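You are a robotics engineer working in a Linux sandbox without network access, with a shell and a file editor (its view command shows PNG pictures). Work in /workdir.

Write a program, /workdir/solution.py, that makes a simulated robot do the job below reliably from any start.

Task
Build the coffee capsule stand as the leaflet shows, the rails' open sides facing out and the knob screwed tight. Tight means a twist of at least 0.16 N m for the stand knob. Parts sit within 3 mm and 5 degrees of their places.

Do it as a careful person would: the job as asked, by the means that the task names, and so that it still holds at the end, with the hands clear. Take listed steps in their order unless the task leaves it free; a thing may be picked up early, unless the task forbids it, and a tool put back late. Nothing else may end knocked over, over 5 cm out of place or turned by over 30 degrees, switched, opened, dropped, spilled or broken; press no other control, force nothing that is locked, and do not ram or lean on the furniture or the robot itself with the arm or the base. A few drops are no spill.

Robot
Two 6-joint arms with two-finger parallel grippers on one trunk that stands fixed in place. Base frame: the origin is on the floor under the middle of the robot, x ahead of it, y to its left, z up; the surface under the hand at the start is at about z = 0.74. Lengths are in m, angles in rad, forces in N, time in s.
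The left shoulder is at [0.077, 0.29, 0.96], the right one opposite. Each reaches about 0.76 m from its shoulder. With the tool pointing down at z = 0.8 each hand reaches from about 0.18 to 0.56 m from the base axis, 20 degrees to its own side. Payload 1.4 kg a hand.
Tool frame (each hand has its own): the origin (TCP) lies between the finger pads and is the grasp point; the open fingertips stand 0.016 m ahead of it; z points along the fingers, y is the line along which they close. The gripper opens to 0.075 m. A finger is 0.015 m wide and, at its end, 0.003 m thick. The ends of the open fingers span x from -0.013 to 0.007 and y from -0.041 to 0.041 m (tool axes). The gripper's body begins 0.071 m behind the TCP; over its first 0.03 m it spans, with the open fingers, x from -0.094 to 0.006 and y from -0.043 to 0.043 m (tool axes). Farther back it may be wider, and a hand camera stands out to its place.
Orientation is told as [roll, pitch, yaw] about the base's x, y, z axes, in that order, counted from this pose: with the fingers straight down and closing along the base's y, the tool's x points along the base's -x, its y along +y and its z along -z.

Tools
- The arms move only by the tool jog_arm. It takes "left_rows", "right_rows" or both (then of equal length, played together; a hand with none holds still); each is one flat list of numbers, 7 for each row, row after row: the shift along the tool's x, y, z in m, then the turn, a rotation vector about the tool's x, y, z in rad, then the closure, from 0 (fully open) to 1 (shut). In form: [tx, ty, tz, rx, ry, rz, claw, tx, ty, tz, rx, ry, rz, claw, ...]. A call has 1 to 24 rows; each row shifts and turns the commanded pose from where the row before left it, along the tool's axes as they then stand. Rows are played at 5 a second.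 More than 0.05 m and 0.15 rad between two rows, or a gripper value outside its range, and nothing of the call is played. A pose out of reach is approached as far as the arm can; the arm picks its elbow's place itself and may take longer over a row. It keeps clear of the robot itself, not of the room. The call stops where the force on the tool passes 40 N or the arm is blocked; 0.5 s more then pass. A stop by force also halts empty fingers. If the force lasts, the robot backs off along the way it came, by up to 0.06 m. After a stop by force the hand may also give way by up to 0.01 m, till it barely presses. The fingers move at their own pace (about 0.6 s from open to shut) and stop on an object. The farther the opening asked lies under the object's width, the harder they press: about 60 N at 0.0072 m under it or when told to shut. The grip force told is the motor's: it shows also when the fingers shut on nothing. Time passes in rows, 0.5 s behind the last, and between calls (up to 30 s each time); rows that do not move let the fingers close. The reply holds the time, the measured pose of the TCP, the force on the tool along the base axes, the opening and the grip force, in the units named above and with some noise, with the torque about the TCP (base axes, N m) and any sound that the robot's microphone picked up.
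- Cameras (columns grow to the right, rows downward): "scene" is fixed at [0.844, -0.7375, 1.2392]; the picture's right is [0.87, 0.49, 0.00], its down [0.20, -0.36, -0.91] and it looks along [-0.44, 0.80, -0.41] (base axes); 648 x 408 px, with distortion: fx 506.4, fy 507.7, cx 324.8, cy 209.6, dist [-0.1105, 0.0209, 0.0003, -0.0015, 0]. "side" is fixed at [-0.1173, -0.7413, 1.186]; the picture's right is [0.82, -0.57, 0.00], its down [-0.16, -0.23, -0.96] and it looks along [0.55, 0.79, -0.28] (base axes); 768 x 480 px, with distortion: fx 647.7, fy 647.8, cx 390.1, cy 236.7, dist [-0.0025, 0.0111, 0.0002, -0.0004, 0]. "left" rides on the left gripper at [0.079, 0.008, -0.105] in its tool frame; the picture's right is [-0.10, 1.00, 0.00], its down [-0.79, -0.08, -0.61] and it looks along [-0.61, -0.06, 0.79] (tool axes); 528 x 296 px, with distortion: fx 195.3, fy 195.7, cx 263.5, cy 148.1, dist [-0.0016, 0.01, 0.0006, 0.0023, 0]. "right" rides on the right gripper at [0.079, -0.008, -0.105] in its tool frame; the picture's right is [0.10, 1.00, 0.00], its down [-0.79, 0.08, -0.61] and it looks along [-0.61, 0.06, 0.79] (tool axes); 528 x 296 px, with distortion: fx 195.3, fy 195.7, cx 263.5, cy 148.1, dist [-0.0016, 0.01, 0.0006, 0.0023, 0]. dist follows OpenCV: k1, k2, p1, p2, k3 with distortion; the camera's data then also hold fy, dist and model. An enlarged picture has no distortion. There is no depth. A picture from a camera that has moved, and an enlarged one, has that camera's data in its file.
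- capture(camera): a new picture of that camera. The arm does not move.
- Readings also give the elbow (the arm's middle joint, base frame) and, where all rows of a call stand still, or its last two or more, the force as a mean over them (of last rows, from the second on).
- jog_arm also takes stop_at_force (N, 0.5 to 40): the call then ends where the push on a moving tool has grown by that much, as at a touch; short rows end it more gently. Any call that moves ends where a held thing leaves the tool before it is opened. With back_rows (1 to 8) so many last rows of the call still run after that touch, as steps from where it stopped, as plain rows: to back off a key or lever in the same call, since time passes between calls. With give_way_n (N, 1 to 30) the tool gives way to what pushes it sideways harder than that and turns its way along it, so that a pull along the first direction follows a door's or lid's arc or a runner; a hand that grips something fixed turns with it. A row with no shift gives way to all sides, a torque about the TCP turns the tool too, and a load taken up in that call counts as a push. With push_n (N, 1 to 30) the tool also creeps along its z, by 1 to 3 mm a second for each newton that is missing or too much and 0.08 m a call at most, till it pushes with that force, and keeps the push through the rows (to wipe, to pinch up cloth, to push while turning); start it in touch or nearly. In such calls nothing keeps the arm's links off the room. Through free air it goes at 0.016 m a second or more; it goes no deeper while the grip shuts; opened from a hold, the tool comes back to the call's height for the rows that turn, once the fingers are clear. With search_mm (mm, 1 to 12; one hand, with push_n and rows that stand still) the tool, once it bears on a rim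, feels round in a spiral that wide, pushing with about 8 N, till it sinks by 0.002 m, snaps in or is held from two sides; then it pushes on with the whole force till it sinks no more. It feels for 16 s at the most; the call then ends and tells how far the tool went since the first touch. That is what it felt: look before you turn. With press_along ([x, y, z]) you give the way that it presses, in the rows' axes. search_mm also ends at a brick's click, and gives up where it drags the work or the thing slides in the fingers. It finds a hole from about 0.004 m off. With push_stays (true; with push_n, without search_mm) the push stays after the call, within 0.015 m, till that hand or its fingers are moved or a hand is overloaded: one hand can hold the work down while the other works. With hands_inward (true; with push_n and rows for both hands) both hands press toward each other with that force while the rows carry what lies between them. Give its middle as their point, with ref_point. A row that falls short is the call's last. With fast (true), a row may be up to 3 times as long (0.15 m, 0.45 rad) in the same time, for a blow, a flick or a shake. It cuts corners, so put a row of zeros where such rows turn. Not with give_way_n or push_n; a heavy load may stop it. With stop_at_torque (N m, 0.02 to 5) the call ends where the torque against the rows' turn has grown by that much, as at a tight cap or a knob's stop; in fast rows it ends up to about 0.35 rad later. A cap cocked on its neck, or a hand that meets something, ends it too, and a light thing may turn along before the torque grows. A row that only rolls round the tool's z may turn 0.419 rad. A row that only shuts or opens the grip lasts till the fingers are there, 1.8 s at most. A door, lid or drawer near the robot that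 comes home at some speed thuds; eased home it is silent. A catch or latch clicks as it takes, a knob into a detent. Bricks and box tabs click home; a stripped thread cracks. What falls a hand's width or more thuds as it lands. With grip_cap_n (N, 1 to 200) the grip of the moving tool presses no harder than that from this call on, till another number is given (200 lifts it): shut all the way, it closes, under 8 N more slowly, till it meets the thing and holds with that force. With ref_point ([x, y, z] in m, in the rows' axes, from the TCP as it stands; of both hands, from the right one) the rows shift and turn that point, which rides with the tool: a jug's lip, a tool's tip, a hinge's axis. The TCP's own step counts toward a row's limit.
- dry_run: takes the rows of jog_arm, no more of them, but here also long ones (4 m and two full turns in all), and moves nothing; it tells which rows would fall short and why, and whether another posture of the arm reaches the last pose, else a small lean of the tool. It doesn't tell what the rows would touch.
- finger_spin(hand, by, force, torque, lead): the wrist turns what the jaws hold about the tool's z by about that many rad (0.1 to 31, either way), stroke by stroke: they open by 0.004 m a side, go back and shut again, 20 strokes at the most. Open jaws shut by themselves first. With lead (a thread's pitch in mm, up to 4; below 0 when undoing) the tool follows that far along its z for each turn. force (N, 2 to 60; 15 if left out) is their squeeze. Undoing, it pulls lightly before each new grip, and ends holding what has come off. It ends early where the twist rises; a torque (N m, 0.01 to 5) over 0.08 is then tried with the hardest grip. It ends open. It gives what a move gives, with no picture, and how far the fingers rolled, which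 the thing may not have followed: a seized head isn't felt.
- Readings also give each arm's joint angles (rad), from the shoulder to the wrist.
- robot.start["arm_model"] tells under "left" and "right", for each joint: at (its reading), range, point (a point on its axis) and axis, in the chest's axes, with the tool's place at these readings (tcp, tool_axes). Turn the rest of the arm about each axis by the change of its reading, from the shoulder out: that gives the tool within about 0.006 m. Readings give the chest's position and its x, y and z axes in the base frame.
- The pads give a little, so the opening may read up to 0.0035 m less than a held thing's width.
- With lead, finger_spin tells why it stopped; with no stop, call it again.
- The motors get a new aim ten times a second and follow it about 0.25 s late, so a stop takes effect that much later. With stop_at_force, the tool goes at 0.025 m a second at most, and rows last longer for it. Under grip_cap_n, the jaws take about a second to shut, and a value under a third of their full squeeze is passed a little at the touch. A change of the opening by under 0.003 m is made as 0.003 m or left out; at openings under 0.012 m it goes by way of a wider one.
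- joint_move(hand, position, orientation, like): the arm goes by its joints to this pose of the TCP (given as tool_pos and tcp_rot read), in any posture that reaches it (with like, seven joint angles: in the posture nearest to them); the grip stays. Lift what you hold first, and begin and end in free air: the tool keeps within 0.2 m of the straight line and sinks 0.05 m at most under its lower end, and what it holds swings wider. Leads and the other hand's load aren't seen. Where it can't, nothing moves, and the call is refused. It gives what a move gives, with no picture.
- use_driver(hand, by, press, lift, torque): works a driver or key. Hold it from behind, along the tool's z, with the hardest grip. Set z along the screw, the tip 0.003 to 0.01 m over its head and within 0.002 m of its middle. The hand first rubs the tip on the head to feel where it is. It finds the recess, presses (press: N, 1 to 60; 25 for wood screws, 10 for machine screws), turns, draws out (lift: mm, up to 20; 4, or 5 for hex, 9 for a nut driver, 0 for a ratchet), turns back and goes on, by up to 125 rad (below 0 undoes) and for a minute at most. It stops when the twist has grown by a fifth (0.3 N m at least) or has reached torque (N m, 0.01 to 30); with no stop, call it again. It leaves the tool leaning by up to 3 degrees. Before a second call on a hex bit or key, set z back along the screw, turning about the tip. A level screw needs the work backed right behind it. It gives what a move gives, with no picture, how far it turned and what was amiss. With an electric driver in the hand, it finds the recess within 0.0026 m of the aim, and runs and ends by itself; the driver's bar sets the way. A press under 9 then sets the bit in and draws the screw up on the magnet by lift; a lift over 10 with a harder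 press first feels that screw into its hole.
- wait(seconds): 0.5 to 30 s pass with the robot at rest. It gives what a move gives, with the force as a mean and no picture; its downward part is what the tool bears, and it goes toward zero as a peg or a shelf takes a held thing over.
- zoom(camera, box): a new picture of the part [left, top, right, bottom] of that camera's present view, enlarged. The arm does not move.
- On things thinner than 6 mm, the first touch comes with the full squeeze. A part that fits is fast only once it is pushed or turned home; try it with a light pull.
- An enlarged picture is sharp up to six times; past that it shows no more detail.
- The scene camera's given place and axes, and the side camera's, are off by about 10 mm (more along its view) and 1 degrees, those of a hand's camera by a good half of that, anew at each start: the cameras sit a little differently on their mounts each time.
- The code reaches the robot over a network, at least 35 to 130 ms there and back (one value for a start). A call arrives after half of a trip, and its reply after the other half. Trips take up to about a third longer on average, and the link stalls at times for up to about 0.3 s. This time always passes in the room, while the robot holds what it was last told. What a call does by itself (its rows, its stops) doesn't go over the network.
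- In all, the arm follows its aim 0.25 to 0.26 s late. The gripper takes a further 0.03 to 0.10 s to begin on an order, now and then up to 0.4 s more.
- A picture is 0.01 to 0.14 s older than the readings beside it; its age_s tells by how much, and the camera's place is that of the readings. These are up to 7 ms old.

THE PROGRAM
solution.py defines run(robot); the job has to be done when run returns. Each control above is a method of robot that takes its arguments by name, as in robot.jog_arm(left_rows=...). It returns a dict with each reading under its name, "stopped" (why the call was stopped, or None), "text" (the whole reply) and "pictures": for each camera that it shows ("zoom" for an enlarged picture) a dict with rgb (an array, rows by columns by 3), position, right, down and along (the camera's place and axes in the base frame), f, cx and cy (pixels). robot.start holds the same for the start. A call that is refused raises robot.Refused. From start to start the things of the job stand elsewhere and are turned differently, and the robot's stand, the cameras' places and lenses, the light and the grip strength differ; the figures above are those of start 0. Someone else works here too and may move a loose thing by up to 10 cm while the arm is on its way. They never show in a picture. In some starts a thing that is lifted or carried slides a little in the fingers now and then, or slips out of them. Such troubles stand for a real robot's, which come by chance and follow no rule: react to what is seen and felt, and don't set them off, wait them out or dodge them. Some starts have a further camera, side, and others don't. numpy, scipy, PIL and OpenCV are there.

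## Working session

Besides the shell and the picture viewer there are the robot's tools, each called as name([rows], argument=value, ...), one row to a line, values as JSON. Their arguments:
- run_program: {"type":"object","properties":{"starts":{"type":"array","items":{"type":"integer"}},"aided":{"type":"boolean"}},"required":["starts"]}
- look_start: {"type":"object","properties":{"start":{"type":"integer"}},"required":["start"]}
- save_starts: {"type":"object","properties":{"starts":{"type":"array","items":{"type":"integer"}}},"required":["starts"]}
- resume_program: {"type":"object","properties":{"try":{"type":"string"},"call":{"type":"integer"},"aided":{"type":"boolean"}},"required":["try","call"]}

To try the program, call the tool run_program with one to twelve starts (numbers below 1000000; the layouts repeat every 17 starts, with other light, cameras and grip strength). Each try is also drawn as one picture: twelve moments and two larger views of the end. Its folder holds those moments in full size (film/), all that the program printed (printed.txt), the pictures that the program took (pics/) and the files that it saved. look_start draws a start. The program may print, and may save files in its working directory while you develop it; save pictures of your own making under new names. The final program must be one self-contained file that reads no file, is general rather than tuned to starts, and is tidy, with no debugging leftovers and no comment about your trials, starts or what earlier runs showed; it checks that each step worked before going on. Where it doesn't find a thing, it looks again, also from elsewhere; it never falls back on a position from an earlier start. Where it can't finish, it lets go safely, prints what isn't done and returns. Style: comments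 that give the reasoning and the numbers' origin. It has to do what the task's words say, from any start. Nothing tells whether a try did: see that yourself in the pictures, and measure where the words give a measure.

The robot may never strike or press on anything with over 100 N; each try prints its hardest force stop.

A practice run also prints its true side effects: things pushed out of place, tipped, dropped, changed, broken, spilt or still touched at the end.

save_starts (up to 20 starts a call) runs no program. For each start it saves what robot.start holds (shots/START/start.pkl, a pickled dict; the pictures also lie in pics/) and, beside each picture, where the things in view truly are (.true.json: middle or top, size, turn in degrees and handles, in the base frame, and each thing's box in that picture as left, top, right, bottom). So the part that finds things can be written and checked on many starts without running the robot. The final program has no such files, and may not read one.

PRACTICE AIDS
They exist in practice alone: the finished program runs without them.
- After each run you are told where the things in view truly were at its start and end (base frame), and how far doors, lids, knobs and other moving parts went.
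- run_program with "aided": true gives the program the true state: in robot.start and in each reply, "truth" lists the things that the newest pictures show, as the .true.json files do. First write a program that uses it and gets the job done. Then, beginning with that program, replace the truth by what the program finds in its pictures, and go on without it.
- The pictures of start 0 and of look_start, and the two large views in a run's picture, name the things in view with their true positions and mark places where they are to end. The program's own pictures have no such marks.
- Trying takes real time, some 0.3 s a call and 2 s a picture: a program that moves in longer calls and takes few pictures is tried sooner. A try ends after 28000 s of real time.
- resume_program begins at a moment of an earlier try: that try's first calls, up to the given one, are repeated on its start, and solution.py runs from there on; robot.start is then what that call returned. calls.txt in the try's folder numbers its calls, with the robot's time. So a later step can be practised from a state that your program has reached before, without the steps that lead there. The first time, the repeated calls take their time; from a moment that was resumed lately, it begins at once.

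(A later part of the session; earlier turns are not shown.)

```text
truly, at the start (base frame, m): thrust bearing middle [0.322, 0.198, 0.756], turned 167.0 degrees; black stand disc middle [0.267, 0.381, 0.764], turned -20.0 degrees; capsule rail middle [0.428, -0.12, 0.821], turned -90.0 degrees; capsule rail middle [0.428, -0.22, 0.821], turned -90.0 degrees; capsule rail middle [0.328, -0.12, 0.821], turned -90.0 degrees; capsule rail middle [0.328, -0.22, 0.821], turned -90.0 degrees; cream stand disc middle [0.466, 0.351, 0.764], turned -83.0 degrees; stand knob middle [0.304, 0.051, 0.763], turned 35.0 degrees; letter box door of flat 8 middle [0.242, -0.546, 1.007], turned to 0.0 degrees (shut 0.0, open 88.0); letter flap of flat 8 middle [0.242, -0.546, 1.04], turned to -0.0 degrees (shut 0.0, open 80.0); letter box lock of flat 7 middle [0.412, -0.56, 0.99], turned to 0.0 degrees (shut 0.0, open 90.0); letter box lock of flat 8 middle [0.142, -0.56, 0.99], turned to 0.0 degrees (shut 0.0, open 90.0); letter box door of flat 6 middle [0.242, -0.546, 1.132], turned to 0.0 degrees (shut 0.0, open 88.0); letter flap of flat 6 middle [0.242, -0.546, 1.165], turned to -0.0 degrees (shut 0.0, open 80.0); letter box lock of flat 5 middle [0.412, -0.56, 1.115], turned to 0.0 degrees (shut 0.0, open 90.0); letter box lock of flat 6 middle [0.142, -0.56, 1.115], turned to 0.0 degrees (shut 0.0, open 90.0)
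truly, at the end (base frame, m): thrust bearing middle [0.409, 0.05, 0.772], turned 147.0 degrees; black stand disc middle [0.409, 0.05, 0.789], turned 2.0 degrees; capsule rail middle [0.408, 0.091, 0.845], turned -180.0 degrees; capsule rail middle [0.411, 0.008, 0.845], turned 2.0 degrees; capsule rail middle [0.451, 0.051, 0.845], turned 92.0 degrees; capsule rail middle [0.368, 0.049, 0.845], turned -90.0 degrees; cream stand disc middle [0.41, 0.05, 0.915], turned -88.0 degrees; stand knob middle [0.41, 0.05, 0.94], turned 84.0 degrees; letter box door of flat 8 middle [0.242, -0.546, 1.007], turned to 0.0 degrees (shut 0.0, open 88.0); letter flap of flat 8 middle [0.242, -0.546, 1.04], turned to -0.0 degrees (shut 0.0, open 80.0); letter box lock of flat 7 middle [0.412, -0.56, 0.99], turned to 0.0 degrees (shut 0.0, open 90.0); letter box door of flat 6 middle [0.242, -0.546, 1.132], turned to 0.0 degrees (shut 0.0, open 88.0); letter box lock of flat 5 middle [0.412, -0.56, 1.115], turned to 0.0 degrees (shut 0.0, open 90.0); letter flap of flat 6 middle [0.242, -0.546, 1.165], turned to -0.0 degrees (shut 0.0, open 80.0); letter box lock of flat 8 middle [0.142, -0.56, 0.99], turned to 0.0 degrees (shut 0.0, open 90.0); letter box door of flat 7 middle [0.512, -0.546, 1.007], turned to 0.0 degrees (shut 0.0, open 88.0)
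truly, parts that move: letter box door of flat 8 turns from 0 (shut) to 88 (open) degrees: 0 at the start, 0 to 0 on the way, 0 at the end; letter flap of flat 8 turns from 0 (shut) to 80 (open) degrees: -0 at the start, -0 to -0 on the way, -0 at the end; letter box lock of flat 7 turns from 0 (shut) to 90 (open) degrees: 0 at the start, 0 to 0 on the way, 0 at the end; letter box lock of flat 8 turns from 0 (shut) to 90 (open) degrees: 0 at the start, 0 to 0 on the way, 0 at the end; letter box door of flat 6 turns from 0 (shut) to 88 (open) degrees: 0 at the start, 0 to 0 on the way, 0 at the end; letter flap of flat 6 turns from 0 (shut) to 80 (open) degrees: -0 at the start, -0 to -0 on the way, -0 at the end; letter box lock of flat 5 turns from 0 (shut) to 90 (open) degrees: 0 at the start, 0 to 0 on the way, 0 at the end; letter box lock of flat 6 turns from 0 (shut) to 90 (open) degrees: 0 at the start, 0 to 0 on the way, 0 at the end
The stand is built; the knob took 0.29 N m.

start 317: the program ran to its end; ended at 827 s after 705 calls; force stops 0; side effects: none; picture: runs/040_start317/film.png
truly, at the start (base frame, m): thrust bearing middle [0.336, 0.022, 0.756], turned -114.0 degrees; black stand disc middle [0.366, 0.359, 0.764], turned 165.0 degrees; capsule rail middle [0.528, -0.07, 0.821], turned -90.0 degrees; capsule rail middle [0.528, -0.17, 0.821], turned -90.0 degrees; capsule rail middle [0.428, -0.07, 0.821], turned -90.0 degrees; capsule rail middle [0.428, -0.17, 0.821], turned -90.0 degrees; cream stand disc middle [0.583, 0.29, 0.764], turned -153.0 degrees; stand knob middle [0.366, 0.115, 0.763], turned -45.0 degrees; capsule stand foot middle [0.51, 0.1, 0.845], turned -90.0 degrees; green work board middle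 [0.48, 0.1, 0.752], turned -90.0 degrees; letter box door of flat 8 middle [0.342, -0.496, 1.007], turned to 0.0 degrees (shut 0.0, open 88.0); letter flap of flat 8 middle [0.342, -0.496, 1.04], turned to -0.0 degrees (shut 0.0, open 80.0); letter box lock of flat 8 middle [0.242, -0.51, 0.99], turned to 0.0 degrees (shut 0.0, open 90.0); letter box door of flat 6 middle [0.342, -0.496, 1.132], turned to 0.0 degrees (shut 0.0, open 88.0); letter box lock of flat 6 middle [0.242, -0.51, 1.115], turned to 0.0 degrees (shut 0.0, open 90.0); letter flap of flat 6 middle [0.342, -0.496, 1.165], turned to -0.0 degrees (shut 0.0, open 80.0)
truly, at the end (base frame, m): thrust bearing middle [0.51, 0.101, 0.772], turned -89.0 degrees; black stand disc middle [0.51, 0.1, 0.789], turned -2.0 degrees; capsule rail middle [0.512, 0.142, 0.845], turned 177.0 degrees; capsule rail middle [0.509, 0.059, 0.845], turned -2.0 degrees; capsule rail middle [0.551, 0.099, 0.845], turned 88.0 degrees; capsule rail middle [0.468, 0.102, 0.845], turned -93.0 degrees; cream stand disc middle [0.51, 0.1, 0.915], turned 178.0 degrees; stand knob middle [0.51, 0.1, 0.94], turned -49.0 degrees; letter box door of flat 8 middle [0.342, -0.496, 1.007], turned to 0.0 degrees (shut 0.0, open 88.0); letter flap of flat 8 middle [0.342, -0.496, 1.04], turned to -0.0 degrees (shut 0.0, open 80.0); letter box lock of flat 8 middle [0.242, -0.51, 0.99], turned to 0.0 degrees (shut 0.0, open 90.0); letter box door of flat 6 middle [0.342, -0.496, 1.132], turned to 0.0 degrees (shut 0.0, open 88.0); letter box lock of flat 6 middle [0.242, -0.51, 1.115], turned to 0.0 degrees (shut 0.0, open 90.0); letter flap of flat 6 middle [0.342, -0.496, 1.165], turned to -0.0 degrees (shut 0.0, open 80.0); letter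 box lock of flat 7 middle [0.512, -0.51, 0.99], turned to 0.0 degrees (shut 0.0, open 90.0); letter box door of flat 7 middle [0.612, -0.496, 1.007], turned to 0.0 degrees (shut 0.0, open 88.0)
truly, parts that move: letter box door of flat 8 turns from 0 (shut) to 88 (open) degrees: 0 at the start, 0 to 0 on the way, 0 at the end; letter flap of flat 8 turns from 0 (shut) to 80 (open) degrees: -0 at the start, -0 to -0 on the way, -0 at the end; letter box lock of flat 8 turns from 0 (shut) to 90 (open) degrees: 0 at the start, 0 to 0 on the way, 0 at the end; letter box door of flat 6 turns from 0 (shut) to 88 (open) degrees: 0 at the start, 0 to 0 on the way, 0 at the end; letter box lock of flat 6 turns from 0 (shut) to 90 (open) degrees: 0 at the start, 0 to 0 on the way, 0 at the end; letter flap of flat 6 turns from 0 (shut) to 80 (open) degrees: -0 at the start, -0 to -0 on the way, -0 at the end; letter box lock of flat 7 turns from 0 (shut) to 90 (open) degrees: 0 at the start, 0 to 0 on the way, 0 at the end; letter box door of flat 7 turns from 0 (shut) to 88 (open) degrees: 0 at the start, 0 to 0 on the way, 0 at the end
The stand is built; the knob took 0.28 N m.

start 318: the program ran to its end; ended at 871 s after 742 calls; force stops 0; side effects: none; picture: runs/040_start318/film.png
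truly, at the start (base frame, m): thrust bearing middle [0.381, 0.146, 0.756], turned 109.0 degrees; black stand disc middle [0.339, 0.338, 0.764], turned -28.0 degrees; capsule rail middle [0.478, -0.17, 0.821], turned -90.0 degrees; capsule rail middle [0.478, -0.27, 0.821], turned -90.0 degrees; capsule rail middle [0.378, -0.17, 0.821], turned -90.0 degrees; capsule rail middle [0.378, -0.27, 0.821], turned -90.0 degrees; cream stand disc middle [0.555, 0.231, 0.764], turned -18.0 degrees; stand knob middle [0.318, -0.05, 0.763], turned -132.0 degrees; letter box door of flat 8 middle [0.292, -0.596, 1.007], turned to 0.0 degrees (shut 0.0, open 88.0); letter flap of flat 8 middle [0.292, -0.596, 1.04], turned to -0.0 degrees (shut 0.0, open 80.0); letter box lock of flat 8 middle [0.192, -0.61, 0.99], turned to 0.0 degrees (shut 0.0, open 90.0); letter box door of flat 6 middle [0.292, -0.596, 1.132], turned to 0.0 degrees (shut 0.0, open 88.0); letter flap of flat 6 middle [0.292, -0.596, 1.165], turned to -0.0 degrees (shut 0.0, open 80.0); letter box lock of flat 7 middle [0.462, -0.61, 0.99], turned to 0.0 degrees (shut 0.0, open 90.0); letter box lock of flat 5 middle [0.462, -0.61, 1.115], turned to 0.0 degrees (shut 0.0, open 90.0); capsule stand foot middle [0.46, 0.0, 0.845], turned -90.0 degrees
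truly, at the end (base frame, m): thrust bearing middle [0.461, 0.0, 0.772], turned 96.0 degrees; black stand disc middle [0.461, 0.0, 0.789], turned -8.0 degrees; capsule rail middle [0.467, 0.042, 0.845], turned 171.0 degrees; capsule rail middle [0.456, -0.041, 0.845], turned -8.0 degrees; capsule rail middle [0.502, -0.005, 0.845], turned 82.0 degrees; capsule rail middle [0.42, 0.006, 0.845], turned -99.0 degrees; cream stand disc middle [0.461, 0.0, 0.915], turned -8.0 degrees; stand knob middle [0.461, 0.0, 0.94], turned -104.0 degrees; letter box door of flat 8 middle [0.292, -0.596, 1.007], turned to 0.0 degrees (shut 0.0, open 88.0); letter flap of flat 8 middle [0.292, -0.596, 1.04], turned to -0.0 degrees (shut 0.0, open 80.0); letter box door of flat 6 middle [0.292, -0.596, 1.132], turned to 0.0 degrees (shut 0.0, open 88.0); letter flap of flat 6 middle [0.292, -0.596, 1.165], turned to -0.0 degrees (shut 0.0, open 80.0); letter box lock of flat 7 middle [0.462, -0.61, 0.99], turned to 0.0 degrees (shut 0.0, open 90.0); letter box lock of flat 5 middle [0.462, -0.61, 1.115], turned to 0.0 degrees (shut 0.0, open 90.0); letter box door of flat 7 middle [0.562, -0.596, 1.007], turned to 0.0 degrees (shut 0.0, open 88.0); letter flap of flat 7 middle [0.562, -0.596, 1.04], turned to -0.0 degrees (shut 0.0, open 80.0)
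truly, parts that move: letter box door of flat 8 turns from 0 (shut) to 88 (open) degrees: 0 at the start, 0 to 0 on the way, 0 at the end; letter flap of flat 8 turns from 0 (shut) to 80 (open) degrees: -0 at the start, -0 to -0 on the way, -0 at the end; letter box lock of flat 8 turns from 0 (shut) to 90 (open) degrees: 0 at the start, 0 to 0 on the way, 0 at the end; letter box door of flat 6 turns from 0 (shut) to 88 (open) degrees: 0 at the start, 0 to 0 on the way, 0 at the end; letter flap of flat 6 turns from 0 (shut) to 80 (open) degrees: -0 at the start, -0 to -0 on the way, -0 at the end; letter box lock of flat 7 turns from 0 (shut) to 90 (open) degrees: 0 at the start, 0 to 0 on the way, 0 at the end; letter box lock of flat 5 turns from 0 (shut) to 90 (open) degrees: 0 at the start, 0 to 0 on the way, 0 at the end; letter box door of flat 7 turns from 0 (shut) to 88 (open) degrees: 0 at the start, 0 to 0 on the way, 0 at the end
Trying again: the rail has slid too far in the fingers.
Trying again: the knob is not where it should be.
The stand is built; the knob took 0.29 N m.

start 319: the program ran to its end; ended at 848 s after 712 calls; force stops 0; side effects: none; picture: runs/040_start319/film.png
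truly, at the start (base frame, m): thrust bearing middle [0.337, 0.142, 0.756], turned -14.0 degrees; black stand disc middle [0.38, 0.319, 0.764], turned 106.0 degrees; capsule rail middle [0.528, -0.07, 0.821], turned -90.0 degrees; capsule rail middle [0.528, -0.17, 0.821], turned -90.0 degrees; capsule rail middle [0.428, -0.07, 0.821], turned -90.0 degrees; capsule rail middle [0.428, -0.17, 0.821], turned -90.0 degrees; cream stand disc middle [0.572, 0.271, 0.764], turned -37.0 degrees; stand knob middle [0.373, 0.065, 0.763], turned -55.0 degrees; green work board middle [0.48, 0.1, 0.752], turned -90.0 degrees; capsule stand foot middle [0.51, 0.1, 0.845], turned -90.0 degrees
truly, at the end (base frame, m): thrust bearing middle [0.51, 0.1, 0.772], turned 24.0 degrees; black stand disc middle [0.51, 0.1, 0.789], turned -93.0 degrees; capsule rail middle [0.512, 0.141, 0.845], turned 176.0 degrees; capsule rail middle [0.508, 0.058, 0.845], turned -3.0 degrees; capsule rail middle [0.552, 0.098, 0.845], turned 87.0 degrees; capsule rail middle [0.468, 0.102, 0.845], turned -94.0 degrees; cream stand disc middle [0.51, 0.099, 0.915], turned -93.0 degrees; stand knob middle [0.51, 0.1, 0.94], turned -65.0 degrees; letter box door of flat 8 middle [0.342, -0.496, 1.007], turned to 0.0 degrees (shut 0.0, open 88.0); letter flap of flat 8 middle [0.342, -0.496, 1.04], turned to -0.0 degrees (shut 0.0, open 80.0); letter box door of flat 6 middle [0.342, -0.496, 1.132], turned to 0.0 degrees (shut 0.0, open 88.0); letter box door of flat 7 middle [0.612, -0.496, 1.007], turned to 0.0 degrees (shut 0.0, open 88.0); letter box door of flat 5 middle [0.612, -0.496, 1.132], turned to 0.0 degrees (shut 0.0, open 88.0); capsule stand foot middle [0.51, 0.1, 0.845], turned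 -91.0 degrees
truly, parts that move: letter box door of flat 8 turns from 0 (shut) to 88 (open) degrees: 0 at the start, 0 to 0 on the way, 0 at the end; letter box door of flat 6 turns from 0 (shut) to 88 (open) degrees: 0 at the start, 0 to 0 on the way, 0 at the end; letter box door of flat 7 turns from 0 (shut) to 88 (open) degrees: 0 at the start, 0 to 0 on the way, 0 at the end; letter flap of flat 8 turns from 0 (shut) to 80 (open) degrees: -0 at the start, -0 to -0 on the way, -0 at the end; letter box lock of flat 7 turns from 0 (shut) to 90 (open) degrees: 0 at the start, 0 to 0 on the way, 0 at the end; letter box lock of flat 8 turns from 0 (shut) to 90 (open) degrees: 0 at the start, 0 to 0 on the way, 0 at the end; letter box lock of flat 5 turns from 0 (shut) to 90 (open) degrees: 0 at the start, 0 to 0 on the way, 0 at the end; letter flap of flat 7 turns from 0 (shut) to 80 (open) degrees: -0 at the start, -0 to -0 on the way, -0 at the end
The stand is built; the knob took 0.28 N m.

start 320: the program ran to its end; ended at 853 s after 716 calls; force stops 0; side effects: none; picture: runs/040_start320/film.png
truly, at the start (base frame, m): thrust bearing middle [0.367, 0.091, 0.756], turned 12.0 degrees; black stand disc middle [0.313, 0.22, 0.764], turned 25.0 degrees; capsule rail middle [0.478, -0.22, 0.821], turned -90.0 degrees; capsule rail middle [0.478, -0.32, 0.821], turned -90.0 degrees; capsule rail middle [0.378, -0.22, 0.821], turned -90.0 degrees; capsule rail middle [0.378, -0.32, 0.821], turned -90.0 degrees; cream stand disc middle [0.573, 0.21, 0.764], turned 125.0 degrees; stand knob middle [0.336, 0.006, 0.763], turned -60.0 degrees; letter box door of flat 8 middle [0.292, -0.646, 1.007], turned to 0.0 degrees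 (shut 0.0, open 88.0); letter flap of flat 8 middle [0.292, -0.646, 1.04], turned to -0.0 degrees (shut 0.0, open 80.0); letter box lock of flat 8 middle [0.192, -0.66, 0.99], turned to 0.0 degrees (shut 0.0, open 90.0); letter box door of flat 6 middle [0.292, -0.646, 1.132], turned to 0.0 degrees (shut 0.0, open 88.0); letter box lock of flat 6 middle [0.192, -0.66, 1.115], turned to 0.0 degrees (shut 0.0, open 90.0); letter flap of flat 6 middle [0.292, -0.646, 1.165], turned to -0.0 degrees (shut 0.0, open 80.0); letter box lock of flat 7 middle [0.462, -0.66, 0.99], turned to 0.0 degrees (shut 0.0, open 90.0); capsule stand foot middle [0.46, -0.05, 0.845], turned -90.0 degrees
truly, at the end (base frame, m): thrust bearing middle [0.46, -0.05, 0.772], turned -20.0 degrees; black stand disc middle [0.46, -0.05, 0.789], turned 166.0 degrees; capsule rail middle [0.47, -0.009, 0.845], turned 165.0 degrees; capsule rail middle [0.45, -0.09, 0.845], turned -14.0 degrees; capsule rail middle [0.501, -0.06, 0.845], turned 75.0 degrees; capsule rail middle [0.42, -0.039, 0.845], turned -106.0 degrees; cream stand disc middle [0.46, -0.05, 0.915], turned 76.0 degrees; stand knob middle [0.46, -0.05, 0.94], turned -89.0 degrees; letter box door of flat 8 middle [0.292, -0.646, 1.007], turned to 0.0 degrees (shut 0.0, open 88.0); letter flap of flat 8 middle [0.292, -0.646, 1.04], turned to -0.0 degrees (shut 0.0, open 80.0); letter box door of flat 6 middle [0.292, -0.646, 1.132], turned to 0.0 degrees (shut 0.0, open 88.0); letter box lock of flat 8 middle [0.192, -0.66, 0.99], turned to 0.0 degrees (shut 0.0, open 90.0); letter flap of flat 6 middle [0.292, -0.646, 1.165], turned to -0.0 degrees (shut 0.0, open 80.0); letter box lock of flat 6 middle [0.192, -0.66, 1.115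], turned to 0.0 degrees (shut 0.0, open 90.0); letter box lock of flat 7 middle [0.462, -0.66, 0.99], turned to 0.0 degrees (shut 0.0, open 90.0); letter box lock of flat 5 middle [0.462, -0.66, 1.115], turned to 0.0 degrees (shut 0.0, open 90.0)
truly, parts that move: letter box door of flat 8 turns from 0 (shut) to 88 (open) degrees: 0 at the start, 0 to 0 on the way, 0 at the end; letter flap of flat 8 turns from 0 (shut) to 80 (open) degrees: -0 at the start, -0 to -0 on the way, -0 at the end; letter box lock of flat 8 turns from 0 (shut) to 90 (open) degrees: 0 at the start, 0 to 0 on the way, 0 at the end; letter box door of flat 6 turns from 0 (shut) to 88 (open) degrees: 0 at the start, 0 to 0 on the way, 0 at the end; letter box lock of flat 6 turns from 0 (shut) to 90 (open) degrees: 0 at the start, 0 to 0 on the way, 0 at the end; letter flap of flat 6 turns from 0 (shut) to 80 (open) degrees: -0 at the start, -0 to -0 on the way, -0 at the end; letter box lock of flat 7 turns from 0 (shut) to 90 (open) degrees: 0 at the start, 0 to 0 on the way, 0 at the end; letter box lock of flat 5 turns from 0 (shut) to 90 (open) degrees: 0 at the start, 0 to 0 on the way, 0 at the end
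Trying again: the left arm stopped: stopped in row 5 (left hand): the held thing left the tool; the commanded pose is now the measured one.
The stand is built; the knob took 0.26 N m.

start 321: the program ran to its end; ended at 883 s after 712 calls; force stops 0; side effects: none; picture: runs/040_start321/film.png
truly, at the start (base frame, m): thrust bearing middle [0.377, 0.15, 0.756], turned 86.0 degrees; black stand disc middle [0.346, 0.319, 0.764], turned -76.0 degrees; capsule rail middle [0.478, -0.17, 0.821], turned -90.0 degrees; capsule rail middle [0.478, -0.27, 0.821], turned -90.0 degrees; capsule rail middle [0.378, -0.17, 0.821], turned -90.0 degrees; capsule rail middle [0.378, -0.27, 0.821], turned -90.0 degrees; cream stand disc middle [0.578, 0.16, 0.764], turned -105.0 degrees; stand knob middle [0.356, 0.035, 0.763], turned 113.0 degrees; capsule stand foot middle [0.46, 0.0, 0.845], turned -90.0 degrees; green work board middle [0.43, 0.0, 0.752], turned -90.0 degrees
truly, at the end (base frame, m): thrust bearing middle [0.461, -0.001, 0.772], turned 91.0 degrees; black stand disc middle [0.461, -0.001, 0.789], turned -7.0 degrees; capsule rail middle [0.467, 0.04, 0.845], turned 172.0 degrees; capsule rail middle [0.456, -0.042, 0.845], turned -7.0 degrees; capsule rail middle [0.503, -0.006, 0.845], turned 82.0 degrees; capsule rail middle [0.42, 0.005, 0.845], turned -99.0 degrees; cream stand disc middle [0.461, -0.001, 0.915], turned -97.0 degrees; stand knob middle [0.461, -0.001, 0.94], turned 124.0 degrees; letter box door of flat 8 middle [0.292, -0.596, 1.007], turned to 0.0 degrees (shut 0.0, open 88.0); letter flap of flat 8 middle [0.292, -0.596, 1.04], turned to -0.0 degrees (shut 0.0, open 80.0); letter box lock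 of flat 8 middle [0.192, -0.61, 0.99], turned to 0.0 degrees (shut 0.0, open 90.0); letter box door of flat 6 middle [0.292, -0.596, 1.132], turned to 0.0 degrees (shut 0.0, open 88.0); letter flap of flat 6 middle [0.292, -0.596, 1.165], turned to -0.0 degrees (shut 0.0, open 80.0); letter box lock of flat 7 middle [0.462, -0.61, 0.99], turned to 0.0 degrees (shut 0.0, open 90.0); letter box lock of flat 5 middle [0.462, -0.61, 1.115], turned to 0.0 degrees (shut 0.0, open 90.0); letter box door of flat 7 middle [0.562, -0.596, 1.007], turned to 0.0 degrees (shut 0.0, open 88.0)
truly, parts that move: letter box door of flat 8 turns from 0 (shut) to 88 (open) degrees: 0 at the start, 0 to 0 on the way, 0 at the end; letter flap of flat 8 turns from 0 (shut) to 80 (open) degrees: -0 at the start, -0 to -0 on the way, -0 at the end; letter box door of flat 6 turns from 0 (shut) to 88 (open) degrees: 0 at the start, 0 to 0 on the way, 0 at the end; letter box lock of flat 8 turns from 0 (shut) to 90 (open) degrees: 0 at the start, 0 to 0 on the way, 0 at the end; letter flap of flat 6 turns from 0 (shut) to 80 (open) degrees: -0 at the start, -0 to -0 on the way, -0 at the end; letter box lock of flat 7 turns from 0 (shut) to 90 (open) degrees: 0 at the start, 0 to 0 on the way, 0 at the end; letter box lock of flat 5 turns from 0 (shut) to 90 (open) degrees: 0 at the start, 0 to 0 on the way, 0 at the end; letter box door of flat 7 turns from 0 (shut) to 88 (open) degrees: 0 at the start, 0 to 0 on the way, 0 at the end
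The stand is built; the knob took 0.30 N m.

start 322: the program ran to its end; ended at 1025 s after 882 calls; force stops 0; side effects: none; picture: runs/040_start322/film.png
truly, at the start (base frame, m): thrust bearing middle [0.483, -0.167, 0.756], turned 165.0 degrees; black stand disc middle [0.347, 0.203, 0.764], turned 88.0 degrees; capsule rail middle [0.528, -0.22, 0.821], turned -90.0 degrees; capsule rail middle [0.528, -0.32, 0.821], turned -90.0 degrees; capsule rail middle [0.428, -0.22, 0.821], turned -90.0 degrees; capsule rail middle [0.428, -0.32, 0.821], turned -90.0 degrees; cream stand disc middle [0.348, 0.031, 0.764], turned 8.0 degrees; stand knob middle [0.399, -0.127, 0.763], turned -141.0 degrees; green work board middle [0.48, -0.05, 0.752], turned -90.0 degrees; capsule stand foot middle [0.51, -0.05, 0.845], turned -90.0 degrees; letter box door of flat 8 middle [0.342, -0.646, 1.007], turned to 0.0 degrees (shut 0.0, open 88.0); letter flap of flat 8 middle [0.342, -0.646, 1.04], turned to -0.0 degrees (shut 0.0, open 80.0); letter box lock of flat 8 middle [0.242, -0.66, 0.99], turned to 0.0 degrees (shut 0.0, open 90.0); letter box door of flat 6 middle [0.342, -0.646, 1.132], turned to 0.0 degrees (shut 0.0, open 88.0); letter box lock of flat 7 middle [0.512, -0.66, 0.99], turned to 0.0 degrees (shut 0.0, open 90.0); letter flap of flat 6 middle [0.342, -0.646, 1.165], turned to -0.0 degrees (shut 0.0, open 80.0)
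truly, at the end (base frame, m): thrust bearing middle [0.511, -0.05, 0.772], turned 104.0 degrees; black stand disc middle [0.511, -0.049, 0.789], turned 165.0 degrees; capsule rail middle [0.551, -0.06, 0.845], turned 74.0 degrees; capsule rail middle [0.471, -0.038, 0.845], turned -107.0 degrees; capsule rail middle [0.5, -0.089, 0.845], turned 165.0 degrees; capsule rail middle [0.522, -0.009, 0.845], turned 164.0 degrees; cream stand disc middle [0.511, -0.049, 0.915], turned -15.0 degrees; stand knob middle [0.511, -0.05, 0.94], turned -141.0 degrees; letter box door of flat 8 middle [0.342, -0.646, 1.007], turned to 0.0 degrees (shut 0.0, open 88.0); letter flap of flat 8 middle [0.342, -0.646, 1.04], turned to -0.0 degrees (shut 0.0, open 80.0); letter box door of flat 6 middle [0.342, -0.646, 1.132], turned to 0.0 degrees (shut 0.0, open 88.0); letter flap of flat 6 middle [0.342, -0.646, 1.165], turned to -0.0 degrees (shut 0.0, open 80.0); letter box lock of flat 7 middle [0.512, -0.66, 0.99], turned to 0.0 degrees (shut 0.0, open 90.0); letter box lock of flat 5 middle [0.512, -0.66, 1.115], turned to 0.0 degrees (shut 0.0, open 90.0); letter box door of flat 7 middle [0.612, -0.646, 1.007], turned to 0.0 degrees (shut 0.0, open 88.0); letter flap of flat 7 middle [0.612, -0.646, 1.04], turned to -0.0 degrees (shut 0.0, open 80.0)
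truly, parts that move: letter box door of flat 8 turns from 0 (shut) to 88 (open) degrees: 0 at the start, 0 to 0 on the way, 0 at the end; letter flap of flat 8 turns from 0 (shut) to 80 (open) degrees: -0 at the start, -0 to -0 on the way, -0 at the end; letter box lock of flat 8 turns from 0 (shut) to 90 (open) degrees: 0 at the start, 0 to 0 on the way, 0 at the end; letter box door of flat 6 turns from 0 (shut) to 88 (open) degrees: 0 at the start, 0 to 0 on the way, 0 at the end; letter box lock of flat 7 turns from 0 (shut) to 90 (open) degrees: 0 at the start, 0 to 0 on the way, 0 at the end; letter flap of flat 6 turns from 0 (shut) to 80 (open) degrees: -0 at the start, -0 to -0 on the way, -0 at the end; letter box lock of flat 6 turns from 0 (shut) to 90 (open) degrees: 0 at the start, 0 to 0 on the way, 0 at the end; letter box lock of flat 5 turns from 0 (shut) to 90 (open) degrees: 0 at the start, 0 to 0 on the way, 0 at the end
Trying again: the right arm stopped: stopped in row 6 (right hand): the held thing left the tool; the commanded pose is now the measured one.
Trying again: the right arm stopped: stopped in row 4 (right hand): the held thing left the tool; the commanded pose is now the measured one.
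The stand is built; the knob took 0.29 N m.

start 323: the program ran to its end; ended at 910 s after 753 calls; force stops 0; side effects: none; picture: runs/040_start323/film.png
truly, at the start (base frame, m): thrust bearing middle [0.356, 0.107, 0.756], turned -151.0 degrees; black stand disc middle [0.329, 0.349, 0.764], turned 13.0 degrees; capsule rail middle [0.478, -0.17, 0.821], turned -90.0 degrees; capsule rail middle [0.478, -0.27, 0.821], turned -90.0 degrees; capsule rail middle [0.378, -0.17, 0.821], turned -90.0 degrees; capsule rail middle [0.378, -0.27, 0.821], turned -90.0 degrees; cream stand disc middle [0.51, 0.168, 0.764], turned 46.0 degrees; stand knob middle [0.31, -0.046, 0.763], turned -175.0 degrees; green work board middle [0.43, 0.0, 0.752], turned -90.0 degrees; capsule stand foot middle [0.46, 0.0, 0.845], turned -90.0 degrees; capsule stand leaflet middle [0.73, -0.064, 0.873], turned -85.0 degrees
truly, at the end (base frame, m): thrust bearing middle [0.461, 0.0, 0.772], turned -170.0 degrees; black stand disc middle [0.46, 0.0, 0.789], turned 81.0 degrees; capsule rail middle [0.467, 0.042, 0.845], turned 171.0 degrees; capsule rail middle [0.454, -0.041, 0.845], turned -9.0 degrees; capsule rail middle [0.501, -0.006, 0.845], turned 81.0 degrees; capsule rail middle [0.419, 0.007, 0.845], turned -100.0 degrees; cream stand disc middle [0.461, 0.0, 0.915], turned -9.0 degrees; stand knob middle [0.461, 0.0, 0.94], turned -144.0 degrees; letter box door of flat 8 middle [0.292, -0.596, 1.007], turned to 0.0 degrees (shut 0.0, open 88.0); letter flap of flat 8 middle [0.292, -0.596, 1.04], turned to -0.0 degrees (shut 0.0, open 80.0); letter box door of flat 6 middle [0.292, -0.596, 1.132], turned to 0.0 degrees (shut 0.0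, open 88.0); letter box lock of flat 7 middle [0.462, -0.61, 0.99], turned to 0.0 degrees (shut 0.0, open 90.0); letter box door of flat 7 middle [0.562, -0.596, 1.007], turned to 0.0 degrees (shut 0.0, open 88.0); letter flap of flat 7 middle [0.562, -0.596, 1.04], turned to -0.0 degrees (shut 0.0, open 80.0); letter box door of flat 5 middle [0.562, -0.596, 1.132], turned to 0.0 degrees (shut 0.0, open 88.0)
truly, parts that move: letter box door of flat 8 turns from 0 (shut) to 88 (open) degrees: 0 at the start, 0 to 0 on the way, 0 at the end; letter box door of flat 7 turns from 0 (shut) to 88 (open) degrees: 0 at the start, 0 to 0 on the way, 0 at the end; letter flap of flat 7 turns from 0 (shut) to 80 (open) degrees: -0 at the start, -0 to -0 on the way, -0 at the end; letter box lock of flat 7 turns from 0 (shut) to 90 (open) degrees: 0 at the start, 0 to 0 on the way, 0 at the end; letter flap of flat 8 turns from 0 (shut) to 80 (open) degrees: -0 at the start, -0 to -0 on the way, -0 at the end; letter box door of flat 6 turns from 0 (shut) to 88 (open) degrees: 0 at the start, 0 to 0 on the way, 0 at the end; letter box lock of flat 8 turns from 0 (shut) to 90 (open) degrees: 0 at the start, 0 to 0 on the way, 0 at the end; letter box lock of flat 5 turns from 0 (shut) to 90 (open) degrees: 0 at the start, 0 to 0 on the way, 0 at the end
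Trying again: the bearing is not where it should be.
The stand is built; the knob took 0.30 N m.

start 324: the program ran to its end; ended at 932 s after 753 calls; force stops 0; side effects: none; picture: runs/040_start324/film.png
truly, at the start (base frame, m): thrust bearing middle [0.355, 0.085, 0.756], turned 68.0 degrees; black stand disc middle [0.241, 0.007, 0.764], turned -177.0 degrees; capsule rail middle [0.428, -0.22, 0.821], turned -90.0 degrees; capsule rail middle [0.428, -0.32, 0.821], turned -90.0 degrees; capsule rail middle [0.328, -0.22, 0.821], turned -90.0 degrees; capsule rail middle [0.328, -0.32, 0.821], turned -90.0 degrees; cream stand disc middle [0.519, 0.2, 0.764], turned 68.0 degrees; stand knob middle [0.277, -0.123, 0.763], turned -122.0 degrees; capsule stand foot middle [0.41, -0.05, 0.845], turned -90.0 degrees; green work board middle [0.38, -0.05, 0.752], turned -90.0 degrees
truly, at the end (base frame, m): thrust bearing middle [0.41, -0.051, 0.772], turned 44.0 degrees; black stand disc middle [0.409, -0.05, 0.789], turned -101.0 degrees; capsule rail middle [0.417, -0.01, 0.845], turned 169.0 degrees; capsule rail middle [0.401, -0.092, 0.845], turned -11.0 degrees; capsule rail middle [0.45, -0.058, 0.845], turned 78.0 degrees; capsule rail middle [0.368, -0.043, 0.845], turned -102.0 degrees; cream stand disc middle [0.409, -0.05, 0.915], turned 79.0 degrees; stand knob middle [0.41, -0.05, 0.94], turned -100.0 degrees; letter box door of flat 8 middle [0.242, -0.646, 1.007], turned to 0.0 degrees (shut 0.0, open 88.0); letter box lock of flat 7 middle [0.412, -0.66, 0.99], turned to 0.0 degrees (shut 0.0, open 90.0); letter box door of flat 6 middle [0.242, -0.646, 1.132], turned to 0.0 degrees (shut 0.0, open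 88.0); letter box door of flat 7 middle [0.512, -0.646, 1.007], turned to 0.0 degrees (shut 0.0, open 88.0); letter flap of flat 7 middle [0.512, -0.646, 1.04], turned to -0.0 degrees (shut 0.0, open 80.0); letter box door of flat 5 middle [0.512, -0.646, 1.132], turned to 0.0 degrees (shut 0.0, open 88.0); capsule stand foot middle [0.41, -0.05, 0.845], turned -91.0 degrees; green work board middle [0.38, -0.05, 0.752], turned -90.0 degrees
truly, parts that move: letter box door of flat 8 turns from 0 (shut) to 88 (open) degrees: 0 at the start, 0 to 0 on the way, 0 at the end; letter box door of flat 6 turns from 0 (shut) to 88 (open) degrees: 0 at the start, 0 to 0 on the way, 0 at the end; letter flap of flat 8 turns from 0 (shut) to 80 (open) degrees: -0 at the start, -0 to -0 on the way, -0 at the end; letter box lock of flat 7 turns from 0 (shut) to 90 (open) degrees: 0 at the start, 0 to 0 on the way, 0 at the end; letter box lock of flat 8 turns from 0 (shut) to 90 (open) degrees: 0 at the start, 0 to 0 on the way, 0 at the end; letter box door of flat 7 turns from 0 (shut) to 88 (open) degrees: 0 at the start, 0 to 0 on the way, 0 at the end; letter flap of flat 7 turns from 0 (shut) to 80 (open) degrees: -0 at the start, -0 to -0 on the way, -0 at the end; letter box door of flat 5 turns from 0 (shut) to 88 (open) degrees: 0 at the start, 0 to 0 on the way, 0 at the end
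Trying again: the right arm stopped: stopped in row 6 (right hand): the held thing left the tool; the commanded pose is now the measured one.
The stand is built; the knob took 0.31 N m.
```

View /workdir/runs/040_start322/film.png

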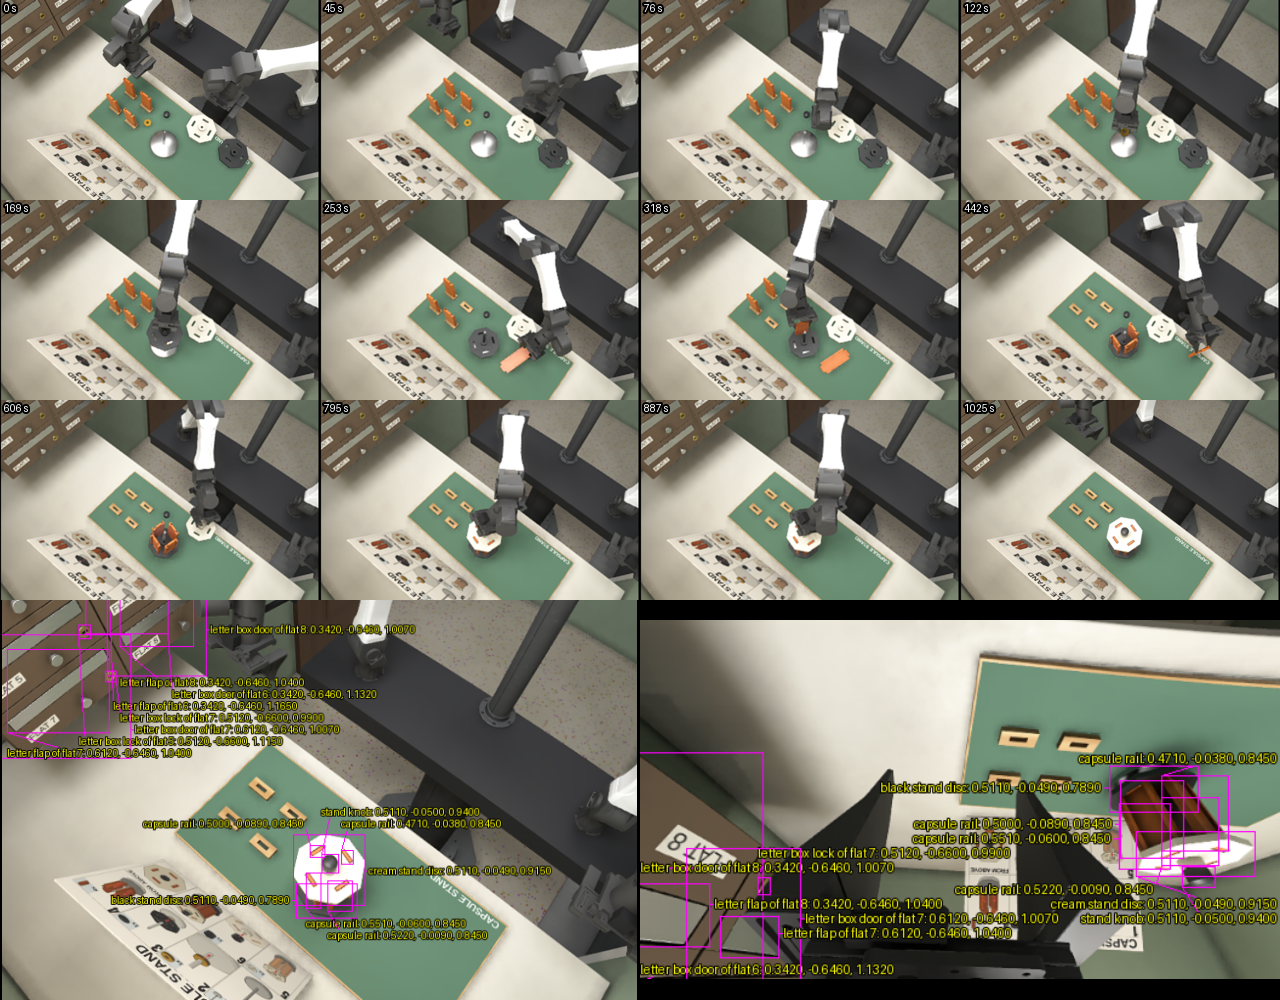

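```bash
cd /workdir; for s in 320 322 324 318 323; do echo == $s; ls runs/040_start$s; grep -n -i "left the tool\|thud\|sound" runs/040_start$s/calls.txt | cut -c1-260 | head; done; head -5 runs/040_start320/calls.txt | cut -c1-300
```

```text
== 320
calls.txt
film
film.png
pics
printed.txt
solution.py
== 322
calls.txt
film
film.png
pics
printed.txt
solution.py
== 324
calls.txt
film
film.png
pics
printed.txt
solution.py
== 318
calls.txt
film
film.png
pics
printed.txt
solution.py
== 323
calls.txt
film
film.png
pics
printed.txt
solution.py
1 1.7 s jog_arm
2 3.8 s jog_arm
3 3.9 s zoom
4 5.6 s jog_arm
5 5.7 s zoom
```

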